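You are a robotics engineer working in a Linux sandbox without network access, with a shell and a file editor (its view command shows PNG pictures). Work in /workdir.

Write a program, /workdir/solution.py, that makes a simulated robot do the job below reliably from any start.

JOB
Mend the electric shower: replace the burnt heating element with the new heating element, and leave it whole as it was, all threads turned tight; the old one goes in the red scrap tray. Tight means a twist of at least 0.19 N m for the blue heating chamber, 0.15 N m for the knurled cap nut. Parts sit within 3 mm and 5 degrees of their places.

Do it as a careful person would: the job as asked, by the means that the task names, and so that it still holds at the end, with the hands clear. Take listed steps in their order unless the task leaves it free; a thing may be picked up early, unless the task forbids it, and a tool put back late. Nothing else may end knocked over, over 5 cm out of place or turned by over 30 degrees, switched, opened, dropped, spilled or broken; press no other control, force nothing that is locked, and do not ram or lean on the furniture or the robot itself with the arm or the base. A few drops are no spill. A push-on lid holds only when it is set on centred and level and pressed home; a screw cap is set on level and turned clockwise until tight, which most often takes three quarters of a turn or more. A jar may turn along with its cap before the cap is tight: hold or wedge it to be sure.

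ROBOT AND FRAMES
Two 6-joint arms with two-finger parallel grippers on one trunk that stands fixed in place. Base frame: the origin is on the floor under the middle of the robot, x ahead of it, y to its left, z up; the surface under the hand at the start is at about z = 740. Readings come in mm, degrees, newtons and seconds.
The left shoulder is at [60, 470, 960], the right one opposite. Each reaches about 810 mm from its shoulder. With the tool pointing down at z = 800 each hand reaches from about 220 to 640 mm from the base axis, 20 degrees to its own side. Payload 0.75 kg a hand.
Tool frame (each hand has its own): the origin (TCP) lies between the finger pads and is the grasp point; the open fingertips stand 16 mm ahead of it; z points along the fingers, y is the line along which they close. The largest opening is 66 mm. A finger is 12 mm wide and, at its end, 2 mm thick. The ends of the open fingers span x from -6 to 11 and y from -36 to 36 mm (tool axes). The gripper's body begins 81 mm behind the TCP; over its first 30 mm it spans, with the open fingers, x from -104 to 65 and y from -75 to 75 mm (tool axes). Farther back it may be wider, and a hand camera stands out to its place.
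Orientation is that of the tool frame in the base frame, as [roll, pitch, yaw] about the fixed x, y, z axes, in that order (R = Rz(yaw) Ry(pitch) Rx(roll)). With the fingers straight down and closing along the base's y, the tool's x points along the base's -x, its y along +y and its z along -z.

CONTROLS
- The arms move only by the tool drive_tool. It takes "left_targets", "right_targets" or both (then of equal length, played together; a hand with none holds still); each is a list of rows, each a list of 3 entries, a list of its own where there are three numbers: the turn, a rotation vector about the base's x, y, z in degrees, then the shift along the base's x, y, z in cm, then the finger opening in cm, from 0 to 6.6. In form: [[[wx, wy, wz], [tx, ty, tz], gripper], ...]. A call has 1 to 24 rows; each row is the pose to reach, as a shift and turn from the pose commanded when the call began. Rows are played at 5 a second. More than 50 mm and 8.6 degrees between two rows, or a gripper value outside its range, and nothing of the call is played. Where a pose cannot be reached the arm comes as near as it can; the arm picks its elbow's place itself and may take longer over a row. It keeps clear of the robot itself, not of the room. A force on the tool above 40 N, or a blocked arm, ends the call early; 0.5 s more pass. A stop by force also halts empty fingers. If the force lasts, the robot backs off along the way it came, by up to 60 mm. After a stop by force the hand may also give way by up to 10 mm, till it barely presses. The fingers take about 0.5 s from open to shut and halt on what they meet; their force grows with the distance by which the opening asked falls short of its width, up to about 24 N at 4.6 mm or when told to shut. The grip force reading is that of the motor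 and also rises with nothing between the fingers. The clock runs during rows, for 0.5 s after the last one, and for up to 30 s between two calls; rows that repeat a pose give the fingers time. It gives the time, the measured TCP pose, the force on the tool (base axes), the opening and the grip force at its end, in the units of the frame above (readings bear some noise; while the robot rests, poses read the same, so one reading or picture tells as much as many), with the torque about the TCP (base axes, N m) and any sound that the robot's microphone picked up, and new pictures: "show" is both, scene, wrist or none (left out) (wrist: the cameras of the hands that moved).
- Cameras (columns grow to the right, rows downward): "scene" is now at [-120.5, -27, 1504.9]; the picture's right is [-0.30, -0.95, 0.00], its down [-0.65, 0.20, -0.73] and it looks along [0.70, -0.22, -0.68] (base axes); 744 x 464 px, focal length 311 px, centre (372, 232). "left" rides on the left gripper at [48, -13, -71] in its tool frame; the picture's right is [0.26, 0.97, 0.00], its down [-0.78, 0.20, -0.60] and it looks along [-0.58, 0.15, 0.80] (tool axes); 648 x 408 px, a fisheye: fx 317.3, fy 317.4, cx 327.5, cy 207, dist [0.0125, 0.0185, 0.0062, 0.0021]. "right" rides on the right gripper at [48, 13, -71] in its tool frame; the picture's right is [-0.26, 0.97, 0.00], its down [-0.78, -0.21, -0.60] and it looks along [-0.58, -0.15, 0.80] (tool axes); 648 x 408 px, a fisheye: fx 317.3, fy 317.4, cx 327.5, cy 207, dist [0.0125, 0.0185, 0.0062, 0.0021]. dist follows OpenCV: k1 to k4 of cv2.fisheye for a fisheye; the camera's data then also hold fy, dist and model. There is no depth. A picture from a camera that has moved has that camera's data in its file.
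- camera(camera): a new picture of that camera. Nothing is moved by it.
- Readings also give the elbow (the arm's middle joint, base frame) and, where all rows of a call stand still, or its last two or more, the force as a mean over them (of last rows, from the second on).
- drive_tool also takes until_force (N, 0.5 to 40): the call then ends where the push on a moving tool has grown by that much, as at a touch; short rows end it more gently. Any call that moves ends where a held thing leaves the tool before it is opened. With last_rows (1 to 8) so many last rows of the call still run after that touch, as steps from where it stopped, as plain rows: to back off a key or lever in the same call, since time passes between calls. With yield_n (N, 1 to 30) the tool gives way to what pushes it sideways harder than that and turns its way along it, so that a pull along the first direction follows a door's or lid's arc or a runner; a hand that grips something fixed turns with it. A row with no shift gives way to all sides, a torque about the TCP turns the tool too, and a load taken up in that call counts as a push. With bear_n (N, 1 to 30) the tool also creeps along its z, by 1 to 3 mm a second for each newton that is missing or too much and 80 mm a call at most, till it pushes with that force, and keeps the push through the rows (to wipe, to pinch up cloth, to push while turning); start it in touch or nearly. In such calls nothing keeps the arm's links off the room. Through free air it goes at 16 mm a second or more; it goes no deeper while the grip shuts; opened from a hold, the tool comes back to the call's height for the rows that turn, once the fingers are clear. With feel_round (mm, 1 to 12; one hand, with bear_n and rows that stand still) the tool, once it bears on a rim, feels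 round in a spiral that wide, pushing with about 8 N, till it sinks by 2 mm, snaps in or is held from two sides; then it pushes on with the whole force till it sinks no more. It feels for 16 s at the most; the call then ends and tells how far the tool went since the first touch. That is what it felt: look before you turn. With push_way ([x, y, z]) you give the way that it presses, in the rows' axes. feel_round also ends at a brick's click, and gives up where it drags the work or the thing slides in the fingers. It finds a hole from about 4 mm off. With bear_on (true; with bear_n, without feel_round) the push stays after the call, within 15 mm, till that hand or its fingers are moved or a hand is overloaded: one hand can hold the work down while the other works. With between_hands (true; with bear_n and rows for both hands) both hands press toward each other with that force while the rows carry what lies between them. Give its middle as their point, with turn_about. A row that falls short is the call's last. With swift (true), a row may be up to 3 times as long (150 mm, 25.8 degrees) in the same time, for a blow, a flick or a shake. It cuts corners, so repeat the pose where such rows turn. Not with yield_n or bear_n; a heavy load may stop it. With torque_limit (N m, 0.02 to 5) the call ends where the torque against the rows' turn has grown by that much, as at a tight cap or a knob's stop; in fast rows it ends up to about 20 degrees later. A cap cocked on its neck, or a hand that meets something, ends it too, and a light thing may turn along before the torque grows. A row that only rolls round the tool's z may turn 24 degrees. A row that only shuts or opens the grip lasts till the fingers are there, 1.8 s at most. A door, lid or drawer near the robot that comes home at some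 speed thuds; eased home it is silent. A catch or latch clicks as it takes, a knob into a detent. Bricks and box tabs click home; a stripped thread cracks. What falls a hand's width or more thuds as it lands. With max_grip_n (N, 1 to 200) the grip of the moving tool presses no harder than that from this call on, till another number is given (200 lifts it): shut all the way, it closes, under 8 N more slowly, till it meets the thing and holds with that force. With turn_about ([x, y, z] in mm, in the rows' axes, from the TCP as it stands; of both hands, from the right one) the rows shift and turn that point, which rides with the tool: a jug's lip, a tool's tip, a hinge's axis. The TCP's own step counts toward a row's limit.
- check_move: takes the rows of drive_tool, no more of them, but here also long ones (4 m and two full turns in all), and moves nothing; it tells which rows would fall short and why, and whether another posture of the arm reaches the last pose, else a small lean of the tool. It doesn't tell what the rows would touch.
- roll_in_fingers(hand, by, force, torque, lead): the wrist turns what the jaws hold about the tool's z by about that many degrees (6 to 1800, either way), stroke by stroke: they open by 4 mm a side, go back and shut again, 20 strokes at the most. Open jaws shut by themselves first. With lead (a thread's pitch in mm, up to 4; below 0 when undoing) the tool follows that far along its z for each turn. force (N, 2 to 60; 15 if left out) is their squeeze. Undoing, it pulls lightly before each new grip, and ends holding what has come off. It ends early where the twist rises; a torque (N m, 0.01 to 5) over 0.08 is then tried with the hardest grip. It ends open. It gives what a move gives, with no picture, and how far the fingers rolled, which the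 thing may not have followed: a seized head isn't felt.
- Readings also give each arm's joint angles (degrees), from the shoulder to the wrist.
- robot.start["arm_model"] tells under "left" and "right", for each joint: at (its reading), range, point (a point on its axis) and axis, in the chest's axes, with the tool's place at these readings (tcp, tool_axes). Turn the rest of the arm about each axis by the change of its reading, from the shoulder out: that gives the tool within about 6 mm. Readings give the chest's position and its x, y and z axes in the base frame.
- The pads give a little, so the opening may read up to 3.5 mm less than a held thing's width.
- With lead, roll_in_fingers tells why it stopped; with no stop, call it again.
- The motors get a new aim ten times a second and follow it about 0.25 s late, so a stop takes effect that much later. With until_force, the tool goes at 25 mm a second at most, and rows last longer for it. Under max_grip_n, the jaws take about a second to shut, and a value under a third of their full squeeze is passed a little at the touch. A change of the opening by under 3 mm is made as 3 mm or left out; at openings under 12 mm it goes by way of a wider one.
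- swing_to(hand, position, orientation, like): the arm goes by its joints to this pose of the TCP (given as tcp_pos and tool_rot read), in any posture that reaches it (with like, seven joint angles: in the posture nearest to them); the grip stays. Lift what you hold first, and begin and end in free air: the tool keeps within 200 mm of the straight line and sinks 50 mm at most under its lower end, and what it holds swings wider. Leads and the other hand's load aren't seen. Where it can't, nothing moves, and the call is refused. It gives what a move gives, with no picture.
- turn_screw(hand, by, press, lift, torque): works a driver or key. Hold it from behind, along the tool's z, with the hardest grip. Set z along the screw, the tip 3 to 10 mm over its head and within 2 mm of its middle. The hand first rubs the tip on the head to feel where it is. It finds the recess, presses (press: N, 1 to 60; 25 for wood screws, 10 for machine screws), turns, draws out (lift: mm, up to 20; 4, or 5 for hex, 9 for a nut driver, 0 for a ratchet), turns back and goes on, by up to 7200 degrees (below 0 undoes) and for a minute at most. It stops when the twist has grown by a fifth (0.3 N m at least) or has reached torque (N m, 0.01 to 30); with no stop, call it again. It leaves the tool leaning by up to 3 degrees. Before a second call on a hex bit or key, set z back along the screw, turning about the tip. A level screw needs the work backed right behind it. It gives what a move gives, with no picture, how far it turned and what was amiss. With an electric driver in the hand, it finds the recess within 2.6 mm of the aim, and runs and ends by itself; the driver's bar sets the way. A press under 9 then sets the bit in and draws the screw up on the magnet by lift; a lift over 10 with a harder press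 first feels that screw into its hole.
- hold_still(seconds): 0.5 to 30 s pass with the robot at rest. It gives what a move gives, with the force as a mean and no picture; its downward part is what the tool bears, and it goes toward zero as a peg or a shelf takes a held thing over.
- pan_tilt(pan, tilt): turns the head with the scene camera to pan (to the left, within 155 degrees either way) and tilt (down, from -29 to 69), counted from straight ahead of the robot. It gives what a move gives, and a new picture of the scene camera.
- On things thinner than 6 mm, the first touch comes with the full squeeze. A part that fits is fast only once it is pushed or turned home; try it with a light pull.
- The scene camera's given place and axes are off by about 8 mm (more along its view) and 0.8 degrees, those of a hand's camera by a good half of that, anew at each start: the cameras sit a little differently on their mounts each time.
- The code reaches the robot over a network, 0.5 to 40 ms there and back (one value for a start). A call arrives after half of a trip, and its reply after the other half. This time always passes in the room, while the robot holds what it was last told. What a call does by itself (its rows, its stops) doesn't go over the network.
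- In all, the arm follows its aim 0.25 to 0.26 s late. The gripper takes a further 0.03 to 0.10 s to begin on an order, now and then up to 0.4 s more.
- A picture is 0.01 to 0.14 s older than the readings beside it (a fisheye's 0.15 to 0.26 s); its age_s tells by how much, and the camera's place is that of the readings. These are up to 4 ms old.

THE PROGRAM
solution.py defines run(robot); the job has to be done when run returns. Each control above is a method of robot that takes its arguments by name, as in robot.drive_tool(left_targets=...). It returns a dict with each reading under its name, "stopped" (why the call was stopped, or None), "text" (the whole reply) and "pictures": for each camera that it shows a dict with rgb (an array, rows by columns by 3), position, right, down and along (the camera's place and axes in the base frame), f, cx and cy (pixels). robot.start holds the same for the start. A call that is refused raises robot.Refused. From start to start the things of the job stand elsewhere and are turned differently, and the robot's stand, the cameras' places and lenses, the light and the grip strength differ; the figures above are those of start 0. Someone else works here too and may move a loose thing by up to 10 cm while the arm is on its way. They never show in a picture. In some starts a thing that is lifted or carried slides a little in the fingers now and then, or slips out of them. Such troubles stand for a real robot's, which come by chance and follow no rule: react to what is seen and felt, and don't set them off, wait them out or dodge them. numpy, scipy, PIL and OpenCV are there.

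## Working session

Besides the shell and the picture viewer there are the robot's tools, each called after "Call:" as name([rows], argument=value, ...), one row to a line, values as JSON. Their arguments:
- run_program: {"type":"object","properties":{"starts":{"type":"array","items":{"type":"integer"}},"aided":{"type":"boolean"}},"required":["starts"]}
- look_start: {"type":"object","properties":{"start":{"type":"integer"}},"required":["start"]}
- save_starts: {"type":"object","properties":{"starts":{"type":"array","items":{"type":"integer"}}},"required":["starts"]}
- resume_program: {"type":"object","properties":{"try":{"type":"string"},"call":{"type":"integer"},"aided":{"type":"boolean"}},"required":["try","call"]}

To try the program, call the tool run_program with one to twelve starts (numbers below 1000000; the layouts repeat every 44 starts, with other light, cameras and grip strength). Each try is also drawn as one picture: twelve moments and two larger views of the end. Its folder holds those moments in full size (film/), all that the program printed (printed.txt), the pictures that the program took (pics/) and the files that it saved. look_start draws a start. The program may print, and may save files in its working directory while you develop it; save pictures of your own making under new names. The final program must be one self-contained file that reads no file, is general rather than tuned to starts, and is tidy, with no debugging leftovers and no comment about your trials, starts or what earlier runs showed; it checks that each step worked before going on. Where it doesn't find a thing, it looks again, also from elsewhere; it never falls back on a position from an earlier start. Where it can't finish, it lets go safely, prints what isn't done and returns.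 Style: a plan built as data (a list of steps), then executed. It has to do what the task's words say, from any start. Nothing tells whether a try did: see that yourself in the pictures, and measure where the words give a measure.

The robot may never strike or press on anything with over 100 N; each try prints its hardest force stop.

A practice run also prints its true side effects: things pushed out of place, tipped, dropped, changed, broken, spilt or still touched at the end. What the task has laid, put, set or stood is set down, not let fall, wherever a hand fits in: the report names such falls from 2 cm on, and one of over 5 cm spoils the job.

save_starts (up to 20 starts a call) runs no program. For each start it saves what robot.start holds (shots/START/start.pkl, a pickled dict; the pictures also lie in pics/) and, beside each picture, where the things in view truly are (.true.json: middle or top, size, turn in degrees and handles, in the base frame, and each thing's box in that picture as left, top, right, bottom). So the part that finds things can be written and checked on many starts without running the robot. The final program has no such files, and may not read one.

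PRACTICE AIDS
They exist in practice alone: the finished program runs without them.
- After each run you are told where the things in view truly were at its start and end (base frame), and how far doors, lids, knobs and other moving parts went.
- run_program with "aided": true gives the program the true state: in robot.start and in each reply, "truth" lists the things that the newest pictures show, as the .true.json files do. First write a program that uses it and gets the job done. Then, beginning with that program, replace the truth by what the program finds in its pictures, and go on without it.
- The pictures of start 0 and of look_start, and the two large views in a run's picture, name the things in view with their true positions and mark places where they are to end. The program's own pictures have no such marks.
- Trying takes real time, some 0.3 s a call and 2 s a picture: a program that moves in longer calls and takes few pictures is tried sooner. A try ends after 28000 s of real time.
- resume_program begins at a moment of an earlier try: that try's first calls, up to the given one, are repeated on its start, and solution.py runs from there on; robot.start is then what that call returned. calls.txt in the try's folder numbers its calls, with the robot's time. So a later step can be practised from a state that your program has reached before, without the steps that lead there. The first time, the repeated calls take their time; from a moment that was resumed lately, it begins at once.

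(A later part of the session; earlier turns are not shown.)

```bash
cd /workdir && ls && wc -l src/*.py && cat mk.sh && cat src/a_geom.py src/b_arm.py
```

```text
ex2.py
m.png
m0.png
m1.png
m2.png
mk.sh
old
pics
pp.py
runs
shots
solution.py
src
start0
t_scene.py
tools.py
  156 src/a_geom.py
  290 src/b_arm.py
   84 src/c_plate.py
  138 src/d_shapes.py
   60 src/dbg.py
  165 src/e_bench.py
  106 src/f_parts.py
  295 src/g_hands.py
  395 src/h_job.py
 1689 total
#!/bin/bash
# mk.sh [state file to resume from]
cat src/[a-z]_*.py src/dbg.py > solution.py
[ -n "$1" ] && echo "RESUME = '/workdir/$1'" >> solution.py
python3 -c "import ast;ast.parse(open('solution.py').read())"
from collections import namedtuple
from functools import cached_property, lru_cache
from itertools import product

import cv2
import numpy as np
from numpy.linalg import inv, norm
from scipy import ndimage
from scipy.optimize import least_squares
from scipy.spatial import cKDTree
from scipy.spatial.transform import Rotation

UP = np.array([0.0, 0.0, 1.0])
DOWN = np.diag([-1.0, 1.0, -1.0])


class Trouble(Exception):
    """A step did not work."""


# ---------------------------------------------------------------- geometry (mm, degrees)

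def turn(vector):
    return Rotation.from_rotvec(np.array(vector, float), degrees=True).as_matrix()


def turn_of(matrix):
    return Rotation.from_matrix(matrix).as_rotvec(degrees=True)


def rot_y(angle):
    c, s = np.cos(np.radians(angle)), np.sin(np.radians(angle))
    return np.array([[c, 0, s], [0, 1.0, 0], [-s, 0, c]])


def rot_z(angle):
    c, s = np.cos(np.radians(angle)), np.sin(np.radians(angle))
    return np.array([[c, -s, 0], [s, c, 0], [0, 0, 1.0]])


def frame(rotation=np.eye(3), place=(0, 0, 0)):
    pose = np.eye(4)
    pose[:3, :3], pose[:3, 3] = rotation, place
    return pose


def frame_of(six):
    return frame(turn(six[3:6]), six[:3])


def six_of(pose):
    return np.r_[pose[:3, 3], turn_of(pose[:3, :3])]


def carry(pose, points):
    return np.asarray(points, float) @ pose[:3, :3].T + pose[:3, 3]


def shifted(pose, shift):
    return frame(pose[:3, :3], pose[:3, 3] + shift)


def raised(pose, height):
    return shifted(pose, height * UP)


def gap(pose, goal):
    """Shift and turn from one pose to another, in base axes."""
    return np.r_[goal[:3, 3] - pose[:3, 3], turn_of(goal[:3, :3] @ pose[:3, :3].T)]


def heading(vector):
    return np.degrees(np.arctan2(vector[1], vector[0]))


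def wrap(angle, period=360.0):
    return (angle + period / 2) % period - period / 2


def unit(vector):
    return np.asarray(vector, float) / norm(vector)


def level(angle):
    return rot_z(angle)[:, 0]


def aim(place, yaw, lean=0.0, roll=0.0):
    """Tool pose at a place: pointing down, leaning toward a heading, rolled about its own axis."""
    return frame(rot_z(yaw) @ rot_y(-lean) @ rot_z(roll) @ DOWN, place)


def slope(pose):
    """Angle between a pose's z and the vertical line."""
    return np.degrees(np.arccos(min(1.0, abs(pose[2, 2]))))


# ---------------------------------------------------------------- pictures

class View:
    """A picture with its lens and the best known pose of its camera."""

    def __init__(self, picture, pose=None):
        self.rgb = picture["rgb"]
        self.focal = np.array([picture["f"], picture.get("fy", picture["f"])])
        self.centre = np.array([picture["cx"], picture["cy"]])
        self.dist = picture.get("dist")
        u, _, v = np.linalg.svd(np.c_[picture["right"], picture["down"], picture["along"]])
        self.given = frame(u @ v, picture["position"])
        self.pose = self.given if pose is None else pose
        self.tool = self.width = self.joints = None

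    @cached_property
    def tones(self):
        return cv2.GaussianBlur(np.log(self.rgb.astype(np.float32) + 25), (0, 0), 0.8)

    def bend(self, angle):
        k, square = self.dist, angle * angle
        return angle * (1 + square * (k[0] + square * (k[1] + square * (k[2] + square * k[3]))))

    def pixels(self, points, pose=None):
        pose = self.pose if pose is None else pose
        local = (np.asarray(points, float) - pose[:3, 3]) @ pose[:3, :3]
        if self.dist is None:
            return local[..., :2] / np.maximum(local[..., 2:], 1.0) * self.focal + self.centre
        side = np.hypot(local[..., 0], local[..., 1]) + 1e-9
        scale = self.bend(np.arctan2(side, local[..., 2])) / side
        return local[..., :2] * scale[..., None] * self.focal + self.centre

    def rays(self, pixels):
        flat = (np.asarray(pixels, float) - self.centre) / self.focal
        side = norm(flat, axis=-1, keepdims=True) + 1e-9
        if self.dist is None:
            angle = np.arctan(side)
        else:
            angles = np.linspace(0, 1.6, 801)
            angle = np.interp(side, self.bend(angles), angles)
        return np.concatenate([flat / side * np.sin(angle), np.cos(angle)], -1) @ self.pose[:3, :3].T

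    def on_level(self, pixels, height):
        rays = self.rays(pixels)
        return self.pose[:3, 3] + rays * (height - self.pose[2, 3]) / np.minimum(rays[..., 2:], -1e-3)

    def shows(self, pixels, margin=2):
        rows, columns = self.rgb.shape[:2]
        return ((pixels >= margin) & (pixels <= np.array([columns, rows]) - 1 - margin)).all(-1)


def sample(image, pixels):
    """Image values at an array of pixel places."""
    flat = np.asarray(pixels, np.float32).reshape(-1, 2)
    padded = np.resize(np.clip(flat, -9, 9999), (-(-len(flat) // 1024), 1024, 2))
    values = cv2.remap(image, padded, None, cv2.INTER_LINEAR, borderMode=cv2.BORDER_REPLICATE)
    return values.reshape((-1,) + image.shape[2:])[:len(flat)].reshape(np.shape(pixels)[:-1] + image.shape[2:])


# ---------------------------------------------------------------- arms

SIDE = {"left": -1, "right": 1}
UPPER_ARM, FOREARM, HAND = np.array([60.0, 0.0, 300.0]), 300.0, 199.7
REACH = 599.0
JOINT_LOW = np.array([-170, -100, 14, -170, -100, -168.0])
JOINT_HIGH = np.array([170, 67, 170, 170, 121, 168.0])
# Friction leaves a joint at its command plus one of these, by the way it last moved.
LAG_RISING = np.array([-0.12, 0.30, -0.05, -0.15, -0.15, -0.22])
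LAG_FALLING = np.array([0.17, 2.00, 0.70, 0.22, 0.30, 0.18])
LAG_AT_EASE = (LAG_RISING + LAG_FALLING) / 2
STIFFNESS = 7.0  # N m per degree, at shoulder and elbow
OPEN = 66.0
FINGER_END = 16.0


def shoulder(hand):
    return np.array([60.0, -470.0 * SIDE[hand], 960.0])


def forward(hand, joints, jacobian=False):
    """Tool pose at these joint angles; on request also its change per degree of each joint."""
    side, base = SIDE[hand], shoulder(hand)
    waist = rot_z(side * joints[0])
    upper = waist @ rot_y(joints[1])
    fore = upper @ rot_y(joints[2])
    rolled = fore @ rot_z(side * joints[3])
    bent = rolled @ rot_y(joints[4])
    elbow = base + upper @ UPPER_ARM
    wrist = elbow + fore[:, 2] * FOREARM
    pose = frame(bent @ rot_z(side * joints[5]), wrist + bent[:, 2] * HAND)
    if not jacobian:
        return pose
    axes = np.array([side * UP, waist[:, 1], waist[:, 1], side * fore[:, 2], rolled[:, 1], side * bent[:, 2]])
    levers = pose[:3, 3] - np.array([base, base, elbow, wrist, wrist, wrist])
    return pose, np.vstack([np.radians(np.cross(axes, levers)).T, axes.T])


def inverse(hand, pose, near=None):
    """Joint angles for a tool pose (elbow up, wrist unflipped), or None if it is out of reach."""
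    side = SIDE[hand]
    wrist = pose[:3, 3] - pose[:3, 2] * HAND - shoulder(hand)
    span, upper = norm(wrist), norm(UPPER_ARM)
    if not 150 < span < upper + FOREARM - 0.5:
        return None
    crook = np.degrees(np.arctan2(UPPER_ARM[0], UPPER_ARM[2]))
    at_shoulder = np.degrees(np.arccos((upper ** 2 + span ** 2 - FOREARM ** 2) / (2 * upper * span)))
    at_elbow = np.degrees(np.arccos((span ** 2 - upper ** 2 - FOREARM ** 2) / (2 * upper * FOREARM)))
    lift, bend = np.degrees(np.arccos(wrist[2] / span)) - at_shoulder - crook, at_elbow + crook
    rest = (rot_z(heading(wrist)) @ rot_y(lift + bend)).T @ pose[:3, :3]
    joints = np.array([side * heading(wrist), lift, bend, side * heading(rest[:, 2]),
                       np.degrees(np.arccos(np.clip(rest[2, 2], -1, 1))),
                       side * np.degrees(np.arctan2(rest[2, 1], -rest[2, 0]))])
    return joints if near is None else near + wrap(joints - near)


def strain(joints):
    """How awkward a posture is; infinite at full stretch, near a joint's end or with a straight wrist."""
    roll, bend, spin = np.abs(joints[3:])
    if joints[2] < 31 or roll > 110 or not 20 < bend < 116 or spin > 163:
        return np.inf
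    return 0.3 * max(0, 55 - joints[2]) + 0.3 * max(0, 50 - bend) + 0.05 * roll + 0.02 * spin


def finger_section(back):
    """Least x, greatest x and thickness of a finger (tool axes) this far from its end."""
    return -3 - 0.13 * back, 8 + 0.23 * back, 2 + 0.38 * back


@lru_cache
def hand_points(opening):
    """Points on the hand (tool frame), each with the room that it needs; the finger ends come first."""
    points = []
    for back in (0, 8, 16, 28, 42, 58, 76, 97):
        low, high, thick = finger_section(back)
        points += [(x, side * (opening / 2 + y), FINGER_END - back, 1.5 + back / 40)
                   for x in (low, high) for y in (0, thick) for side in (-1, 1)]
    points += [(x, y, z, 4) for x in (-25, 25) for y in range(-75, 76, 25) for z in (-81, -111)]
    points += [(x, y, z, 4) for x, z in ((64, -60), (40, -75), (65, -100), (-65, -83), (-104, -83), (-104, -130))
               for y in (-24, 0, 24)]
    return np.array(points + [(0, 0, -140, 40), (0, 0, -HAND, 45)], float)


class Arm:
    """One arm: its readings, its calibration, and moves that make up for joint friction."""

    def __init__(self, robot, hand):
        self.robot, self.hand = robot, hand
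        self.offsets, self.calibrated = np.zeros(6), False
        self.take(robot.start)
        self.given_mount = inv(forward(hand, self.joints)) @ View(robot.start["pictures"][hand]).given
        self.mount = self.given_mount
        self.command = self.joints - LAG_AT_EASE
        self.opening, self.load = OPEN, None

    def take(self, reply):
        """Keep a reply's readings; the tool pose refines the coarsely rounded joint angles."""
        self.stopped, self.text = reply["stopped"], reply["text"]
        self.reply = reply  # DEBUG
        read = lambda name: np.array(reply[f"{self.hand}_{name}"], float)
        joints = np.delete(read("joint angles"), 2)
        pose, jacobian = forward(self.hand, joints, True)
        tool = frame(Rotation.from_euler("xyz", read("tool_rot"), degrees=True).as_matrix(), read("tcp_pos"))
        weights = np.repeat([0.4, 0.7], 3)
        self.joints = joints + np.linalg.lstsq(np.vstack([jacobian * weights[:, None], np.eye(6)]),
                                               np.r_[gap(pose, tool) * weights, np.zeros(6)], rcond=None)[0]
        self.force, self.torque, self.width = read("force"), read("ft_torque"), float(read("grip_width"))

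    def pose_at(self, joints):
        return forward(self.hand, joints + self.offsets)

    @property
    def pose(self):
        return self.pose_at(self.joints)

    def solve(self, pose, near=None):
        """Joint readings at which the tool truly has this pose, or None."""
        joints = inverse(self.hand, pose, None if near is None else near + self.offsets)
        if joints is None:
            return None
        joints = joints - self.offsets
        return joints if (joints > JOINT_LOW).all() and (joints < JOINT_HIGH).all() else None

    def facing(self, place, roll=0.0, lean=0.0):
        """Tool pose at a place, leaning outward and rolled as seen from the shoulder."""
        return aim(place, heading(np.asarray(place) - shoulder(self.hand)), lean, roll)

    def wound(self, place, angle):
        """Tool pose at a place, pointing down, with the last joint at this reading."""
        return self.facing(place, -SIDE[self.hand] * (angle + self.offsets[5]))

    def within_reach(self, pose):
        """The pose, drawn in toward the shoulder as far as it must be."""
        wrist = pose[:3, 3] - pose[:3, 2] * HAND - shoulder(self.hand)
        excess = norm(wrist[:2]) - np.sqrt(REACH ** 2 - wrist[2] ** 2)
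        return shifted(pose, -max(0.0, excess) * level(heading(wrist)))

    def body(self, joints, opening):
        """Points on hand and forearm (base frame), and the room that each needs."""
        tool, points = self.pose_at(joints), hand_points(opening)
        wrist = carry(tool, points[-1, :3])
        forearm = rot_z(SIDE[self.hand] * joints[0]) @ rot_y(joints[1] + joints[2])[:, 2]
        return (np.vstack([carry(tool, points[:, :3]), wrist - np.outer([60, 120, 180], forearm)]),
                np.r_[points[:, 3], 35, 35, 35])

    def play(self, commands, opening=None, **options):
        """Send commanded joint angles as rows."""
        if opening is not None:
            self.opening = float(np.clip(opening, 0, OPEN))
        for first in range(0, len(commands), 24):
            part, start = commands[first:first + 24], forward(self.hand, self.command)
            steps = [gap(start, forward(self.hand, joints)) for joints in part]
            rows = [[step[3:].tolist(), (step[:3] / 10).tolist(), self.opening / 10] for step in steps]
            self.take(self.robot.drive_tool(**{f"{self.hand}_targets": rows}, **options))
            self.command = part[-1].copy()
            if self.stopped or "bear_n" in options:
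                self.command = self.joints - (0 if "measured one" in self.text else LAG_AT_EASE)
            trace(self, len(part), options)  # DEBUG
            if self.stopped:
                break

    def with_slack(self, path):
        """Commands under which the joints follow a path in spite of their friction."""
        commands, last, command = [], self.joints, self.command
        for joints in path:
            moves = np.abs(joints - last) > 0.04
            command = np.where(moves, joints - np.where(joints > last, LAG_RISING, LAG_FALLING), command)
            last = np.where(moves, joints, last)
            commands.append(command)
        return commands

    def paced(self, commands, step=45.0, swing=8.0):
        """The same commands with rows put in between wherever a step is too long."""
        rows, last = [], self.command
        for command in commands:
            change = gap(forward(self.hand, last), forward(self.hand, command))
            count = int(max(norm(change[:3]) / step, norm(change[3:]) / swing)) + 1
            rows += [last + (command - last) * (i + 1) / count for i in range(count)]
            last = command
        return rows

    def line(self, goal, step):
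        """Joint angles that take the tool along the straight line to a goal."""
        start, end, path = self.pose[:3, 3], self.solve(goal), []
        if end is not None:
            count = int(max(norm(goal[:3, 3] - start) / step, np.abs(end - self.joints).max() / 7.5)) + 1
            for share in np.arange(1, count + 1) / count:
                joints = self.joints + (end - self.joints) * share
                path.append(self.solve(frame(self.pose_at(joints)[:3, :3], start + (goal[:3, 3] - start) * share), joints))
        if end is None or any(joints is None for joints in path):
            raise Trouble(f"the {self.hand} arm cannot reach {goal[:3, 3].round()}")
        return path

    def upward(self, joints, height):
        """Joint angles that raise the tool from a posture to a height, as straight as reach allows."""
        pose, path = self.pose_at(joints), [joints]
        rise = height - pose[2, 3]
        for lift in np.linspace(0, rise, int(rise / 25) + 2)[1:] if rise > 1 else ():
            higher = self.solve(self.within_reach(raised(pose, lift)), path[-1])
            if higher is None or higher[4] < 15:
                break
            path.append(higher)
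        return path

    def across(self, start, end):
        """Joint angles in even steps from one posture to another."""
        count = int(max(norm(self.pose_at(end)[:3, 3] - self.pose_at(start)[:3, 3]) / 32,
                        np.abs(end - start).max() / 7)) + 1
        return list(np.linspace(start, end, count + 1))

    def follow(self, path, free=True, **options):
        """Run along joint angles. In free air, learn where each joint now stands in its slack."""
        before = self.joints
        rows = self.paced(self.with_slack(path))
        self.play(rows + rows[-1:], **options)
        if free and not self.stopped:
            last = path[-1] - ([before] + path)[max(0, len(path) - 3)]
            lag = np.clip(self.joints - self.command, LAG_RISING, LAG_FALLING)
            moved = (np.abs(self.joints - before) > 0.08) & (np.abs(last) > 0.04)
            self.command = self.joints - np.where(moved, np.where(last > 0, LAG_RISING, LAG_FALLING), lag)

    def move(self, goal, step=35.0, **options):
        self.follow(self.line(goal, step), **options)

    def settle(self, goal, sideways=0.9, upright=1.5, tries=6):
        """Correct the pose until the tool stands at the goal; the last sideways bit is the wrist's."""
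        for _ in range(tries):
            miss = gap(self.pose, goal)
            if abs(miss[2]) > upright or norm(miss[:2]) > 2.5 or norm(miss[3:]) > 0.9:
                self.move(goal)
            elif norm(miss[:2]) > sideways:
                jacobian = forward(self.hand, self.joints + self.offsets, True)[1]
                nudge = np.linalg.lstsq(jacobian[np.ix_([0, 1, 5], [3, 4, 5])], miss[[0, 1, 5]], rcond=0.02)[0]
                self.follow([self.joints + np.r_[0, 0, 0, nudge]])
            else:
                break

    def relax(self):
        """Bring the commands to the middle of the joints' slack, so that nothing creeps or presses."""
        self.play([self.joints - LAG_AT_EASE])

    def touch(self, goal, due, force=5.0):
        """Go slowly to a pose; tells whether something stopped the tool. A stop well over `due` is tried again."""
        height = np.inf
        for _ in range(3):
            self.follow(self.line(goal, 2.5), free=False, until_force=force)
            if not self.stopped or self.pose[2, 3] < due + 2.5 or self.pose[2, 3] > height - 0.7:
                break
            height = self.pose[2, 3]
        return bool(self.stopped)

    def lean_on(self, force):
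        """Change of the commands that presses the tool straight down with this force."""
        levers = np.degrees(forward(self.hand, self.joints, True)[1][2]) / 1000
        return -force * levers / STIFFNESS * [0, 1, 1, 0, 0, 0]

    def bear(self, force):
        """Press straight down on what the tool touches."""
        self.play([np.where([0, 1, 0, 0, 0, 0], self.joints - LAG_RISING, self.command) + self.lean_on(0.6 * force)])
        for _ in range(5):
            if self.stopped or self.force[2] > force - 2:
                break
            self.play([self.command + self.lean_on(min(force - self.force[2], 10))])

    def roll(self, angle, step=22.0, sink=0.0, **options):
        """Turn the last joint to a reading, while the command sinks by some millimetres."""
        sinking = np.array([0, -sink / forward(self.hand, self.joints, True)[1][2, 1], 0, 0, 0, 0])
        change = np.r_[sinking[:5], angle - self.command[5]]
        count = int(abs(change[5]) / step) + 1
        self.play([self.command + change * (i + 1) / count for i in range(count)], **options)

    def grip(self, opening):
        """Set the fingers with the arm at rest; gives the width that they stop at."""
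        if opening != self.opening:
            self.play([self.command] * 2, opening)
        return self.width

    def look(self):
        """A picture from the hand, taken at rest."""
        for _ in range(3):
            before = self.pose
            self.play([self.command])
            if norm(gap(before, self.pose)[:3]) < 0.7:
                break
        view = View(self.robot.camera(camera=self.hand)["pictures"][self.hand], self.pose @ self.mount)
        view.joints, view.tool, view.width = self.joints, self.pose, self.width
        keep(view, self)  # DEBUG
        return view
```

```bash
cd /workdir && cat src/c_plate.py src/d_shapes.py
```

```text
# ---------------------------------------------------------------- the spray plate's holes

BENCH = 740.0
RINGS = ((29.0, 18), (37.0, 24), (45.0, 30))
HOLES = np.array([[radius * np.sin(a), radius * np.cos(a), (45 - radius) * 0.023]
                  for radius, count in RINGS for a in np.arange(count) * 2 * np.pi / count])
HOLES_HIGH = 845.0


def dark_dots(rgb):
    """Middles of small dark spots on a light ground."""
    grey = cv2.GaussianBlur(rgb.astype(np.float32).mean(2), (0, 0), 0.8)
    ground = cv2.morphologyEx(grey, cv2.MORPH_CLOSE, cv2.getStructuringElement(cv2.MORPH_ELLIPSE, (11, 11)))
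    depth = (ground - grey) / np.maximum(ground, 30)
    labels, _ = ndimage.label(depth > 0.07)
    dots = []
    for number, box in enumerate(ndimage.find_objects(labels), 1):
        spot = labels[box] == number
        if max(spot.shape) > 12 or spot.sum() < max(3, 0.5 * spot.size):
            continue
        weight = (depth[box] - 0.07) * spot
        if weight.max() > 0.04 and ground[box].mean() > 90:
            row, column = ndimage.center_of_mass(weight)
            dots.append((box[1].start + column, box[0].start + row))
    return np.array(dots).reshape(-1, 2)


def find_plate(view, near, reach):
    """Pose of the plate's holes (turn known up to 60 degrees) within reach of a place, or None."""
    dots = dark_dots(view.rgb)
    flat = view.on_level(dots, near[2])[:, :2] - near[:2]
    half = int(reach) + 56
    inside = (np.abs(flat) < half - 1).all(1)
    dots, flat = dots[inside], flat[inside]
    if len(dots) < 20:
        return None
    votes = np.zeros((2 * half + 1,) * 2, np.float32)
    np.add.at(votes, tuple(np.round(flat + half).astype(int).T), 1)
    radii = np.hypot(*np.mgrid[-56:57, -56:57])
    guesses = []
    for scale in (0.88, 0.92, 0.96, 1.0, 1.04, 1.08, 1.12):
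        rings = sum(np.exp(-((radii - radius * scale) / 1.4) ** 2) for radius, _ in RINGS)
        score = cv2.filter2D(votes, -1, (rings - 0.3 * (radii < 54 * scale)).astype(np.float32),
                             borderType=cv2.BORDER_CONSTANT)
        guesses.append((score.max(), scale, np.array(np.unravel_index(score.argmax(), score.shape)) - half))
    tree, eye = cKDTree(HOLES[:, :2]), view.pose[:3, 3]
    for _, scale, middle in sorted(guesses, key=lambda guess: -guess[0])[:3]:
        local = (flat - middle) / scale
        angle = max(np.arange(-30, 30), key=lambda a: np.exp(-(tree.query(local @ rot_z(a)[:2, :2])[0] / 2) ** 2).sum())
        distance, index = tree.query(local @ rot_z(angle)[:2, :2])
        good = distance < 2.8
        pose = frame(rot_z(angle), eye + (near + np.r_[middle, 0] - eye) / scale)
        for limit in (4.0, 2.5, 1.2, 0.8):
            if good.sum() < 18:
                break
            misfit = lambda six: (view.pixels(carry(pose @ frame_of(six), HOLES[index[good]])) - dots[good]).ravel()
            pose = pose @ frame_of(least_squares(misfit, np.zeros(6), loss="soft_l1", f_scale=limit / 3).x)
            distance, index = cKDTree(view.pixels(carry(pose, HOLES))).query(dots)
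            good = distance < limit
        if good.sum() >= 24 and np.median(distance[good]) < 0.35:
            return pose
    return None


def calibrate(arm, sightings):
    """Fit joint offsets and camera mount to (view, plate in the camera's frame) pairs; gives the plate's pose."""
    first = sightings[0][0].pose @ sightings[0][1]

    def plate(values):
        return frame(rot_z(heading(first[:, 0]) + values[14]), np.r_[first[:2, 3] + values[12:14], HOLES_HIGH])

    def misfit(values):
        mount, parts = frame_of(values[6:12]) @ arm.given_mount, []
        for view, seen in sightings:
            miss = gap(plate(values), forward(arm.hand, view.joints + values[:6]) @ mount @ seen)
            parts.append(np.r_[miss[:3] / 0.3, miss[3:5] / 0.15, wrap(miss[5], 60) / 0.1])
        return np.r_[np.concatenate(parts), values[:6] / [0.5, 1, 1, 3, 2, 2], values[6:9] / 8, values[9:12] / 0.5]

    fit = least_squares(misfit, np.zeros(15), loss="soft_l1", f_scale=2.0)
    arm.offsets, arm.mount = fit.x[:6], frame_of(fit.x[6:12]) @ arm.given_mount
    print("cal", fit.x, np.abs(fit.fun[:-12]).max())  # DEBUG
    return plate(fit.x)


# ---------------------------------------------------------------- shapes and their outlines

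# A shape is a stack of layers over its foot: (radius or half length, half width or 0 if round, from, to).
BASE = ((75.0, 75.0, 0.0, 14.0), (53.0, 0, 14.0, 34.0), (59.5, 0, 40.0, 80.0))
ELEMENT = ((14.1, 8.1, 0.0, 11.0), (7.0, 0, 11.0, 35.0), (8.9, 0, 35.0, 46.0))
CHAMBER = ((27.6, 0, 0.0, 53.0), (4.8, 0, 53.0, 80.3))
PLATE = ((60.0, 0, 0.0, 18.0), (47.0, 0, 18.0, 25.0), (21.8, 0, 25.0, 37.0))
NUT = ((18.0, 0, 0.0, 19.0),)
NUT_RIM = ((16.1, 0, 17.0, 17.0),)
TRAY = ((60.0, 42.5, 0.0, 24.0),)
TRAY_RIM = ((59.5, 42.0, 24.0, 24.0),)
TRAY_FLOOR = 4.0


def distance_to(shape, points):
    """Lower bound of the distance from points (in its frame) to a shape; below 0 inside."""
    x, y, z = np.moveaxis(points, -1, 0)
    round_ = np.hypot(x, y)
    return np.min([np.maximum(np.maximum(np.abs(x) - a, np.abs(y) - b) if b else round_ - a,
                              np.maximum(low - z, z - high)) for a, b, low, high in shape], axis=0)


def rims(shape, count=12):
    """Points round both ends of each layer of a shape."""
    angles = (np.arange(count) + 0.5) * 2 * np.pi / count
    circle = np.c_[np.cos(angles), np.sin(angles)]
    square = np.clip(1.5 * circle, -1, 1)
    return np.array([np.c_[square * [a, b] if b else circle * a, np.full(count, height)]
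                     for a, b, low, high in shape for height in (low, high)]).reshape(-1, 3)


def within_fingers(points, width):
    x, y, back = points[..., 0], np.abs(points[..., 1]) - width / 2, FINGER_END + 1 - points[..., 2]
    low, high, thick = finger_section(back)
    return (back > 0) & (y > 0.5) & (y < thick + 1) & (x > low - 1) & (x < high + 2)


def outline(shape, view, pose, spacing=1.3):
    """Points and directions (in the part's frame) of the edges that a view shows of a part."""
    eye = carry(inv(pose), view.pose[:3, 3])
    points, ways = [], []

    def add_line(start, end):
        count = max(2, int(norm(np.subtract(end, start)) / spacing))
        points.append(np.linspace(start, end, count + 2)[1:-1])
        ways.append(np.tile(unit(np.subtract(end, start)), (count, 1)))

    for a, b, low, high in shape:
        if b:
            corners = [(a, b), (-a, b), (-a, -b), (a, -b)]
            for corner, following in zip(corners, corners[1:] + corners[:1]):
                for height in {low, high}:
                    add_line((*corner, height), (*following, height))
        else:
            angles = np.linspace(0, 2 * np.pi, int(min(6.5 * a / spacing, 90)), endpoint=False)
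            for height in {low, high}:
                points.append(np.c_[a * np.cos(angles), a * np.sin(angles), np.full(len(angles), height)])
                ways.append(np.c_[-np.sin(angles), np.cos(angles), 0 * angles])
            spread = np.degrees(np.arccos(min(1.0, a / max(norm(eye[:2]), 1e-6))))
            corners = [a * level(heading(eye) + side * spread)[:2] for side in (-1, 1) if spread]
        for corner in corners if high > low else ():
            add_line((*corner, low), (*corner, high))
    points, ways = np.concatenate(points), np.concatenate(ways)
    sight = (eye - points) / norm(eye - points, axis=1, keepdims=True)
    along = points[:, None] + sight[:, None] * np.geomspace(0.5, 140, 40)[:, None]
    hidden = (distance_to(shape, along) < -0.08).any(1)
    if view.tool is not None:
        lengths = np.linspace(20, 112, 36)[:, None]
        along = eye - sight[:, None] * np.minimum(lengths, norm(eye - points, axis=1)[:, None, None])
        hidden |= within_fingers(carry(inv(view.tool) @ pose, along), view.width).any(1)
    shown = ~hidden & view.shows(view.pixels(carry(pose, points)), 6)
    return points[shown], ways[shown]


def drawn(view, pose, points, ways):
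    """Pixels of edge points, and the direction across the edge at each."""
    pixels = view.pixels(carry(pose, points))
    along = view.pixels(carry(pose, points + 0.3 * ways)) - pixels
    return pixels, along[:, ::-1] * [1, -1] / (norm(along, axis=1, keepdims=True) + 1e-9)


def search_outline(view, shape, guesses, reach, step=1.5):
    """Slide each guessed pose over its level to where its outline lies best on edges; the best come first."""
    blur = max(0.3, 0.6 * step * view.focal[0] / norm(guesses[0][:3, 3] - view.pose[:3, 3]))
    smooth = cv2.GaussianBlur(view.tones, (0, 0), blur)
    by_row, by_column = (2.5 * np.hypot(blur, 0.8) * change for change in np.gradient(smooth, axis=(0, 1)))
    steps = np.arange(-reach, reach + 0.01, step)
    shifts = np.array([(x, y, 0) for x in steps for y in steps if np.hypot(x, y) <= reach + step / 2])
    results = []
    for pose in guesses:
        points, ways = outline(shape, view, pose, 2 * step)
        if len(points) < 10:
            continue
        across = drawn(view, pose, points, ways)[1].astype(np.float32)[:, :, None]
        pixels = view.pixels(carry(pose, points) + shifts[:, None])
        right, down = sample(by_column, pixels), sample(by_row, pixels)
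        crossing = norm(right * across[:, 0] + down * across[:, 1], axis=-1)
        running = norm(down * across[:, 0] - right * across[:, 1], axis=-1)
        score = (np.sqrt(np.clip(crossing - running, 0, 0.6)) * view.shows(pixels)).mean(1)
        results.append((score.max(), shifted(pose, shifts[score.argmax()])))
    return [pose for _, pose in sorted(results, key=lambda result: -result[0])]


def fit_outline(view, shape, pose, play, reaches=(7, 4, 2.5, 2)):
    """Move a part's pose, by about `play` along and about each base axis, onto the edges of a picture.

    Gives the share of the outline that lies on an edge, and the pose."""
    middle, six = carry(pose, [0, 0, shape[-1][3] * 0.7]), np.zeros(6)
    play = np.maximum(play, 1e-3)

    def moved(values):
        return frame(turn(values[3:]) @ pose[:3, :3], middle + values[:3] + turn(values[3:]) @ (pose[:3, 3] - middle))

    for reach in reaches:
        points, ways = outline(shape, view, moved(six))
        if len(points) < 20:
            return 0.0, pose
        pixels, across = drawn(view, moved(six), points, ways)
        steps = np.arange(-reach, reach + 0.01, 0.25)
        places = pixels[:, None] + across[:, None] * steps[:, None]
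        change = sample(view.tones, places + 0.6 * across[:, None]) - sample(view.tones, places - 0.6 * across[:, None])
        strength = norm(change, axis=-1)
        peaks = strength * (strength == ndimage.maximum_filter1d(strength, 5, axis=1))
        peaks[:, [0, -1]] = 0
        best = (np.sqrt(peaks) * np.exp(-(steps / reach) ** 2)).argmax(1)
        found, weight = places[np.arange(len(best)), best], np.minimum(peaks[np.arange(len(best)), best] / 0.12, 1)

        def misses(values):
            return ((view.pixels(carry(moved(values), points)) - found) * across).sum(1)

        def misfit(scaled):
            miss = misses(scaled * play)
            return np.r_[weight * miss / np.sqrt(1 + (miss / (0.3 * reach)) ** 2), 2 * scaled]

        six = least_squares(misfit, six / play, max_nfev=15).x * play
    return float(np.mean((np.abs(misses(six)) < 1.0) & (weight > 0.3))), moved(six)
```

```bash
cd /workdir && cat src/e_bench.py src/f_parts.py
```

```text
# ---------------------------------------------------------------- the bench, as the head camera shows it

CELL = 2.0
CORNER = np.array([120.0, -600.0])
CELLS = CORNER + CELL * np.moveaxis(np.mgrid[:380, :650], 0, -1)
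PLATFORM = ((187.0, 800.0, 0.0, 900.0),)
PLATFORM_SEEN = ((172.0, 800.0, 880.0, 890.0),)
RED = np.array([1.0, -1.7, 0.7], np.float32)


def on_cells(height):
    return np.dstack([CELLS, np.full(CELLS.shape[:2], height)])


def plan_view(view, height):
    """A picture's tones laid out on a level, and where it shows that level at all."""
    pixels = view.pixels(on_cells(height))
    return sample(view.tones, pixels), view.shows(pixels)


def cell_of(points):
    index = np.round((np.asarray(points)[..., :2] - CORNER) / CELL).astype(int)
    return tuple(np.moveaxis(np.clip(index, 0, np.array(CELLS.shape[:2]) - 1), -1, 0))


def depth_of(mask):
    """How far each cell lies inside a mask."""
    return CELL * cv2.distanceTransform(mask.astype(np.uint8), cv2.DIST_L2, 5)


def mean_over(image, inner, outer, shift=(0, 0)):
    """Mean of a plan view over a ring round each cell."""
    half = int(outer / CELL) + 1
    radii = CELL * np.hypot(*np.mgrid[-half:half + 1, -half:half + 1])
    ring = ((radii >= inner) & (radii <= outer)).astype(np.float32)
    means = cv2.filter2D(image.astype(np.float32), -1, ring / ring.sum())
    return np.roll(means, np.round(-np.array(shift) / CELL).astype(int), (0, 1))


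def peaks_of(score, least, apart):
    """Places of the local maxima of a plan view, the highest first."""
    tops = (score == ndimage.maximum_filter(score, int(apart / CELL))) & (score > least)
    return CELLS[tops][np.argsort(-score[tops])]


def find_shower(view):
    """Pose of the shower's board: a light plate over a dark base, on a square board."""
    light, shown = plan_view(view, HOLES_HIGH - 3)
    light, low = light.mean(2), plan_view(view, BENCH + 22)[0].mean(2)
    plate = mean_over(light, 25, 52)
    spread = np.sqrt(np.maximum(mean_over(light ** 2, 25, 52) - plate ** 2, 0))
    base = np.mean([mean_over(low, 0, 3, 53 * level(angle)[:2]) for angle in range(150, 211, 15)], axis=0)
    within_reach = (norm(CELLS - shoulder("left")[:2], axis=2) < 660) & (CELLS[..., 0] > 220) & (depth_of(shown) > 70)
    score = (plate - 0.5 * base - 2 * spread - 0.5 * mean_over(light, 66, 78)) * within_reach
    shape = BASE + ((60.0, 0, 81.0, 99.0),)
    fits = [fit_outline(view, shape, search_outline(view, shape, [frame(rot_z(yaw), np.r_[place, BENCH])
                                                                  for yaw in range(0, 90, 6)], 12, 2.5)[0],
                        [4, 4, 0, 0, 0, 4], (2.5, 2, 1.5)) for place in peaks_of(score, 0.1, 80)[:3]]
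    quality, pose = max(fits, key=lambda fit: fit[0], default=(0, None))
    print("shower", [(round(q, 2), p[:2, 3], round(float(score[cell_of(p[:, 3])]), 2)) for q, p in fits])  # DEBUG
    return pose if quality > 0.5 else None


def is_red(tones):
    return (tones @ RED > 0.17) & (tones[..., 0] - tones[..., 1] > 0.24)


def find_tray(view):
    """Pose of the red tray, or None. Black (the robot) counts neither for it nor against it."""
    tones, shown = plan_view(view, BENCH + 14)
    known = shown & (tones.mean(2) > 4.25)
    red = is_red(tones) & shown
    votes = np.where(red, 1.0, -1.0 * known).astype(np.float32)
    offsets = CELL * np.moveaxis(np.mgrid[-45:46, -45:46], 0, -1)
    best = (-1.0, None)
    for yaw in range(0, 180, 5):
        outside = (np.abs(offsets @ rot_z(yaw)[:2, :2]) - TRAY[0][:2]).max(-1)
        inside, round_ = (outside < 0).astype(np.float32), ((outside > 3) & (outside < 12)).astype(np.float32)
        score = (cv2.filter2D(votes, -1, inside) - cv2.filter2D(red.astype(np.float32), -1, round_)) / inside.sum()
        if score.max() > best[0]:
            best = (score.max(), frame(rot_z(yaw), np.r_[CELLS.reshape(-1, 2)[score.argmax()], BENCH]))
    print("tray", round(float(best[0]), 2), best[1][:2, 3], heading(best[1][:, 0]))  # DEBUG
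    if best[0] < 0.3:
        return None
    guesses = [best[1] @ frame(rot_z(yaw)) for yaw in (0, -3, 3, -6, 6)]
    return search_outline(view, TRAY_RIM, guesses, 16, 2)[0]


class Thing:
    def __init__(self, name, shape, pose=None):
        self.name, self.shape, self.pose = name, shape, pose

    def shadow(self, view):
        """The cells of the bench that it hides from a camera."""
        mask, eye = np.zeros(CELLS.shape[:2], np.uint8), view.pose[:3, 3]
        for layer in self.shape:
            rays = carry(self.pose, rims([layer], 24)) - eye
            corners = (eye + rays * (BENCH - eye[2]) / rays[:, 2:])[:, :2]
            cv2.fillConvexPoly(mask, cv2.convexHull(np.round((corners - CORNER) / CELL).astype(np.int32)[:, ::-1]), 1)
        return mask > 0


class Bench:
    """Known things with their shapes, and a map of what is bare bench and what may stand on the rest."""

    def __init__(self, things):
        self.things = things + [Thing("platform", PLATFORM, np.eye(4))]
        self.bare = self.odd = self.hidden = self.tones = None
        self.heights = np.zeros(CELLS.shape[:2])

    def standing(self, but=()):
        return [thing for thing in self.things if thing.pose is not None and thing not in but]

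    def read(self, view):
        """Sort the cells into bare, hidden by known things, and odd; odd ones get a cautious height."""
        tones, shown = plan_view(view, BENCH)
        things = np.any([thing.shadow(view) for thing in self.standing()[:-1]], axis=0)
        away = depth_of(~things)
        self.hidden = (away < 7) | Thing("", PLATFORM_SEEN, np.eye(4)).shadow(view)
        near = (away > 10) & (away < 40) & shown & ~self.hidden
        near &= tones @ RED > np.percentile(tones[near] @ RED, 30)
        self.tones = tones = tones - np.median(tones[near], axis=0)
        light = tones.mean(2)
        edge = norm(np.hypot(*np.gradient(tones, axis=(0, 1))), axis=2) > 0.075
        plain = ((np.abs(tones @ RED) < 0.045) & (np.abs(tones[..., 1] - tones[..., 2]) < 0.07)
                 & (light > -0.7) & (light < 0.35) & ~edge & shown & ~self.hidden)
        labels, count = ndimage.label(~plain & ~self.hidden)
        area, edges = (np.bincount(labels.ravel(), weights) * CELL ** 2 for weights in (None, edge.ravel()))
        plain |= ((area < 5000) & (edges < 300))[labels] & (labels > 0)
        labels, count = ndimage.label(depth_of(plain) > 3)
        touching = np.bincount(labels[near], minlength=count + 1) > 30
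        self.bare = depth_of(~(touching[labels] & (labels > 0))) < 5
        self.odd = ~self.bare & ~self.hidden
        solid = depth_of(depth_of(self.odd) <= 3) < 5
        self.heights = np.where(solid, np.minimum(15 + 1.5 * depth_of(~self.bare), 270), 0)

    def room(self, points, but=()):
        """Distance from each point to the nearest thing."""
        height = self.heights[cell_of(points)]
        return np.min([np.where(height > 0, 0.7 * (points[:, 2] - BENCH - height), 99)]
                      + [distance_to(thing.shape, carry(inv(thing.pose), points)) for thing in self.standing(but)], 0)

    def forget(self, place, radius):
        """An odd patch has turned out to be a known thing."""
        self.heights[norm(CELLS - place[:2], axis=2) < radius] = 0

    def spots(self, radius, near, but):
        """Free places for a thing of this radius, each with a cost: roomy ones near a place come cheap."""
        places = on_cells(BENCH)[::9, ::9][self.bare[::9, ::9]]
        room = np.min([depth_of(self.bare)[cell_of(places)]]
                      + [self.room(places + height * UP, but) for height in (5, 50)], axis=0) - radius
        costs = norm(places - near, axis=1) / 15 + 0.7 * np.maximum(0, 40 - room)
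        return list(zip(costs[room > 8], places[room > 8]))

    def patches(self, radius, tone, near):
        """Places of odd patches of about this size, the likeliest by tone and nearness first."""
        amount = mean_over(self.odd, 0, radius)
        places = peaks_of(amount - mean_over(self.odd, radius + 4, radius + 12), 0.15, 2 * radius)
        tones = mean_over(self.tones * self.odd[..., None], 0, radius)[cell_of(places)] / amount[cell_of(places)][:, None]
        costs = (norm((tones - tone) * [1, 1, 1], axis=1) + 4 * np.abs((tones - tone) @ RED)
                 + norm(places - near[:2], axis=1) / 500 + 1 - mean_over(self.bare, radius + 6, radius + 20)[cell_of(places)])
        print("patches", [(p, round(float(c), 2), t) for c, p, t in sorted(zip(costs, places, tones), key=lambda x: x[0])[:3]])  # DEBUG
        return [np.r_[place, BENCH] for place in places[np.argsort(costs)]]


# ---------------------------------------------------------------- the parts and the ways to grip them

# The tool's pose is given in the part's frame. A low grip is taken with the finger ends on the bench.
Grip = namedtuple("Grip", "cost tool opening width low")


class Part(Thing):
    """A part of the shower. Heights count from its foot; `seat` is that foot's height over the bench.

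    Coming down, it meets its counterpart `meets` over the seat; `tone` is its colour against the bench's."""

    rests = (np.eye(3),)
    yaws = (0,)
    off_centre = 0.0
    pitch = turns = 0

    def __init__(self, name, shape, seat, meets, grip, width, tone, edges=None):
        super().__init__(name, shape)
        self.seat, self.meets, self.grip, self.width, self.tone = seat, meets, grip, width, np.array(tone)
        self.edges, self.length = edges or shape, shape[-1][3]
        self.radius = max(np.hypot(a, b) for a, b, _, _ in shape)
        self.bulk = np.vstack([rims(shape), rims(shape, 6) * [0.5, 0.5, 1]])
        self.fitted, self.hold, self.last_seen = False, None, None

    @property
    def upright(self):
        return self.pose[2, 2] > 0.9

    def middle(self, pose=None):
        return carry(self.pose if pose is None else pose, [0, 0, self.length / 2])

    def rested(self, axes, place):
        """Its pose with these axes when it rests on a level, its middle over a place on that level."""
        foot = place - axes[:, 2] * self.length / 2
        return frame(axes, np.r_[foot[:2], place[2] - (rims(self.shape, 24) @ axes[2]).min()])

    def rest_poses(self, place):
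        return [self.rested(rot_z(yaw) @ axes, place) for axes in self.rests
                for yaw in (self.yaws if axes[2, 2] > 0.9 else range(0, 360, 12))]

    def sight(self, view, guesses, reach, play):
        """The pose near one of the guesses that a view bears out, or None."""
        near = search_outline(view, self.edges, guesses, reach) if reach else guesses
        fits = [fit_outline(view, self.edges, pose, play) + (pose,) for pose in near[:4]]
        quality, pose, guess = max(fits, key=lambda fit: fit[0], default=(0, None, None))
        print("   sight", self.name, [round(fit[0], 2) for fit in fits], desc(pose))  # DEBUG
        return (pose, guess) if quality > 0.42 else (None, None)

    def sight_at_rest(self, view, guesses, reach, tilt):
        """The same for a part that rests: its attitude is that of the guess, turned about the vertical."""
        pose, guess = self.sight(view, guesses, reach, [3, 3, 1 + 2 * tilt, tilt, tilt, 8])
        if pose is None:
            return None
        axes = rot_z(turn_of(pose[:3, :3] @ guess[:3, :3].T)[2]) @ guess[:3, :3]
        return frame(axes, self.middle(pose) - axes[:, 2] * self.length / 2)

    def top_grips(self, leans=(0,)):
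        return [Grip(0.35 * lean + 3 * self.off_centre * abs(level(yaw)[0]),
                     aim([0, 0, self.grip], yaw, lean) @ frame(place=(-self.off_centre, 0, 0)),
                     min(self.width + 20, OPEN), self.width, False) for lean in leans for yaw in range(0, 360, 15)]

    def low_grip(self, cost, at, opening, width, lean, side=0, roll=0, swing=0):
        """Grip of the lying part at a point of its axis, the tool leaning toward its foot unless swung round."""
        yaw, point = heading(-self.pose[:, 2]) + swing, carry(self.pose, [0, 0, at])
        axes = turn(side * level(yaw)) @ aim(point, yaw, lean, roll)[:3, :3]
        tool = frame(axes, point - 2.5 * axes[:, 0])
        sunk = carry(self.pose, self.bulk)[:, 2].min() - carry(tool, hand_points(opening)[:8, :3])[:, 2].min()
        return Grip(cost + 0.8 * abs(side), inv(self.pose) @ shifted(tool, axes[:, 2] * sunk / axes[2, 2]), opening, width, True)


class Screwed(Part):
    def __init__(self, *details, pitch, turns, tight, **more):
        super().__init__(*details, **more)
        self.pitch, self.turns, self.tight = pitch, turns, tight


class Plate(Part):
    HOLES_AT = frame(place=(0, 0, 24.0))

    def sight(self, view, guesses, reach, play):
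        guess = guesses[0]
        holes = find_plate(view, (guess @ self.HOLES_AT)[:3, 3], reach + 10)
        if holes is None:
            return None, None
        yaw = heading(guess[:, 0]) - heading(holes[:, 0])
        print("   sight", self.name, desc(holes @ frame(rot_z(yaw - wrap(yaw, 60))) @ inv(self.HOLES_AT)))  # DEBUG
        return holes @ frame(rot_z(yaw - wrap(yaw, 60))) @ inv(self.HOLES_AT), guess


class Element(Part):
    rests = (rot_y(88.7) @ rot_z(90), np.eye(3), rot_y(96.4))
    yaws = range(0, 180, 12)
    off_centre = 2.0

    def flat_grips(self):
        """Across the coil, or end to end."""
        leans = [(lean, roll) for lean in (0, -15, 15, -30, 30, -40, 40) for roll in (0, 180)]
        return ([self.low_grip(0.3 * abs(lean) + (36 - opening) / 2, 24, opening, 14, lean, side, roll)
                 for lean, roll in leans for side in (0, -12, 12) for opening in (36.0, 26.0)]
                + [self.low_grip(0.3 * abs(lean) + 10, 23, OPEN, 45, lean, 0, roll, 90) for lean, roll in leans])

    def slanted_grips(self):
        """At the knob and half way round, so that the other half stands the element up."""
        return [self.low_grip(0.4 * (45 - lean), 40.5, 38.0, 17, lean) for lean in (45, 41)]
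```

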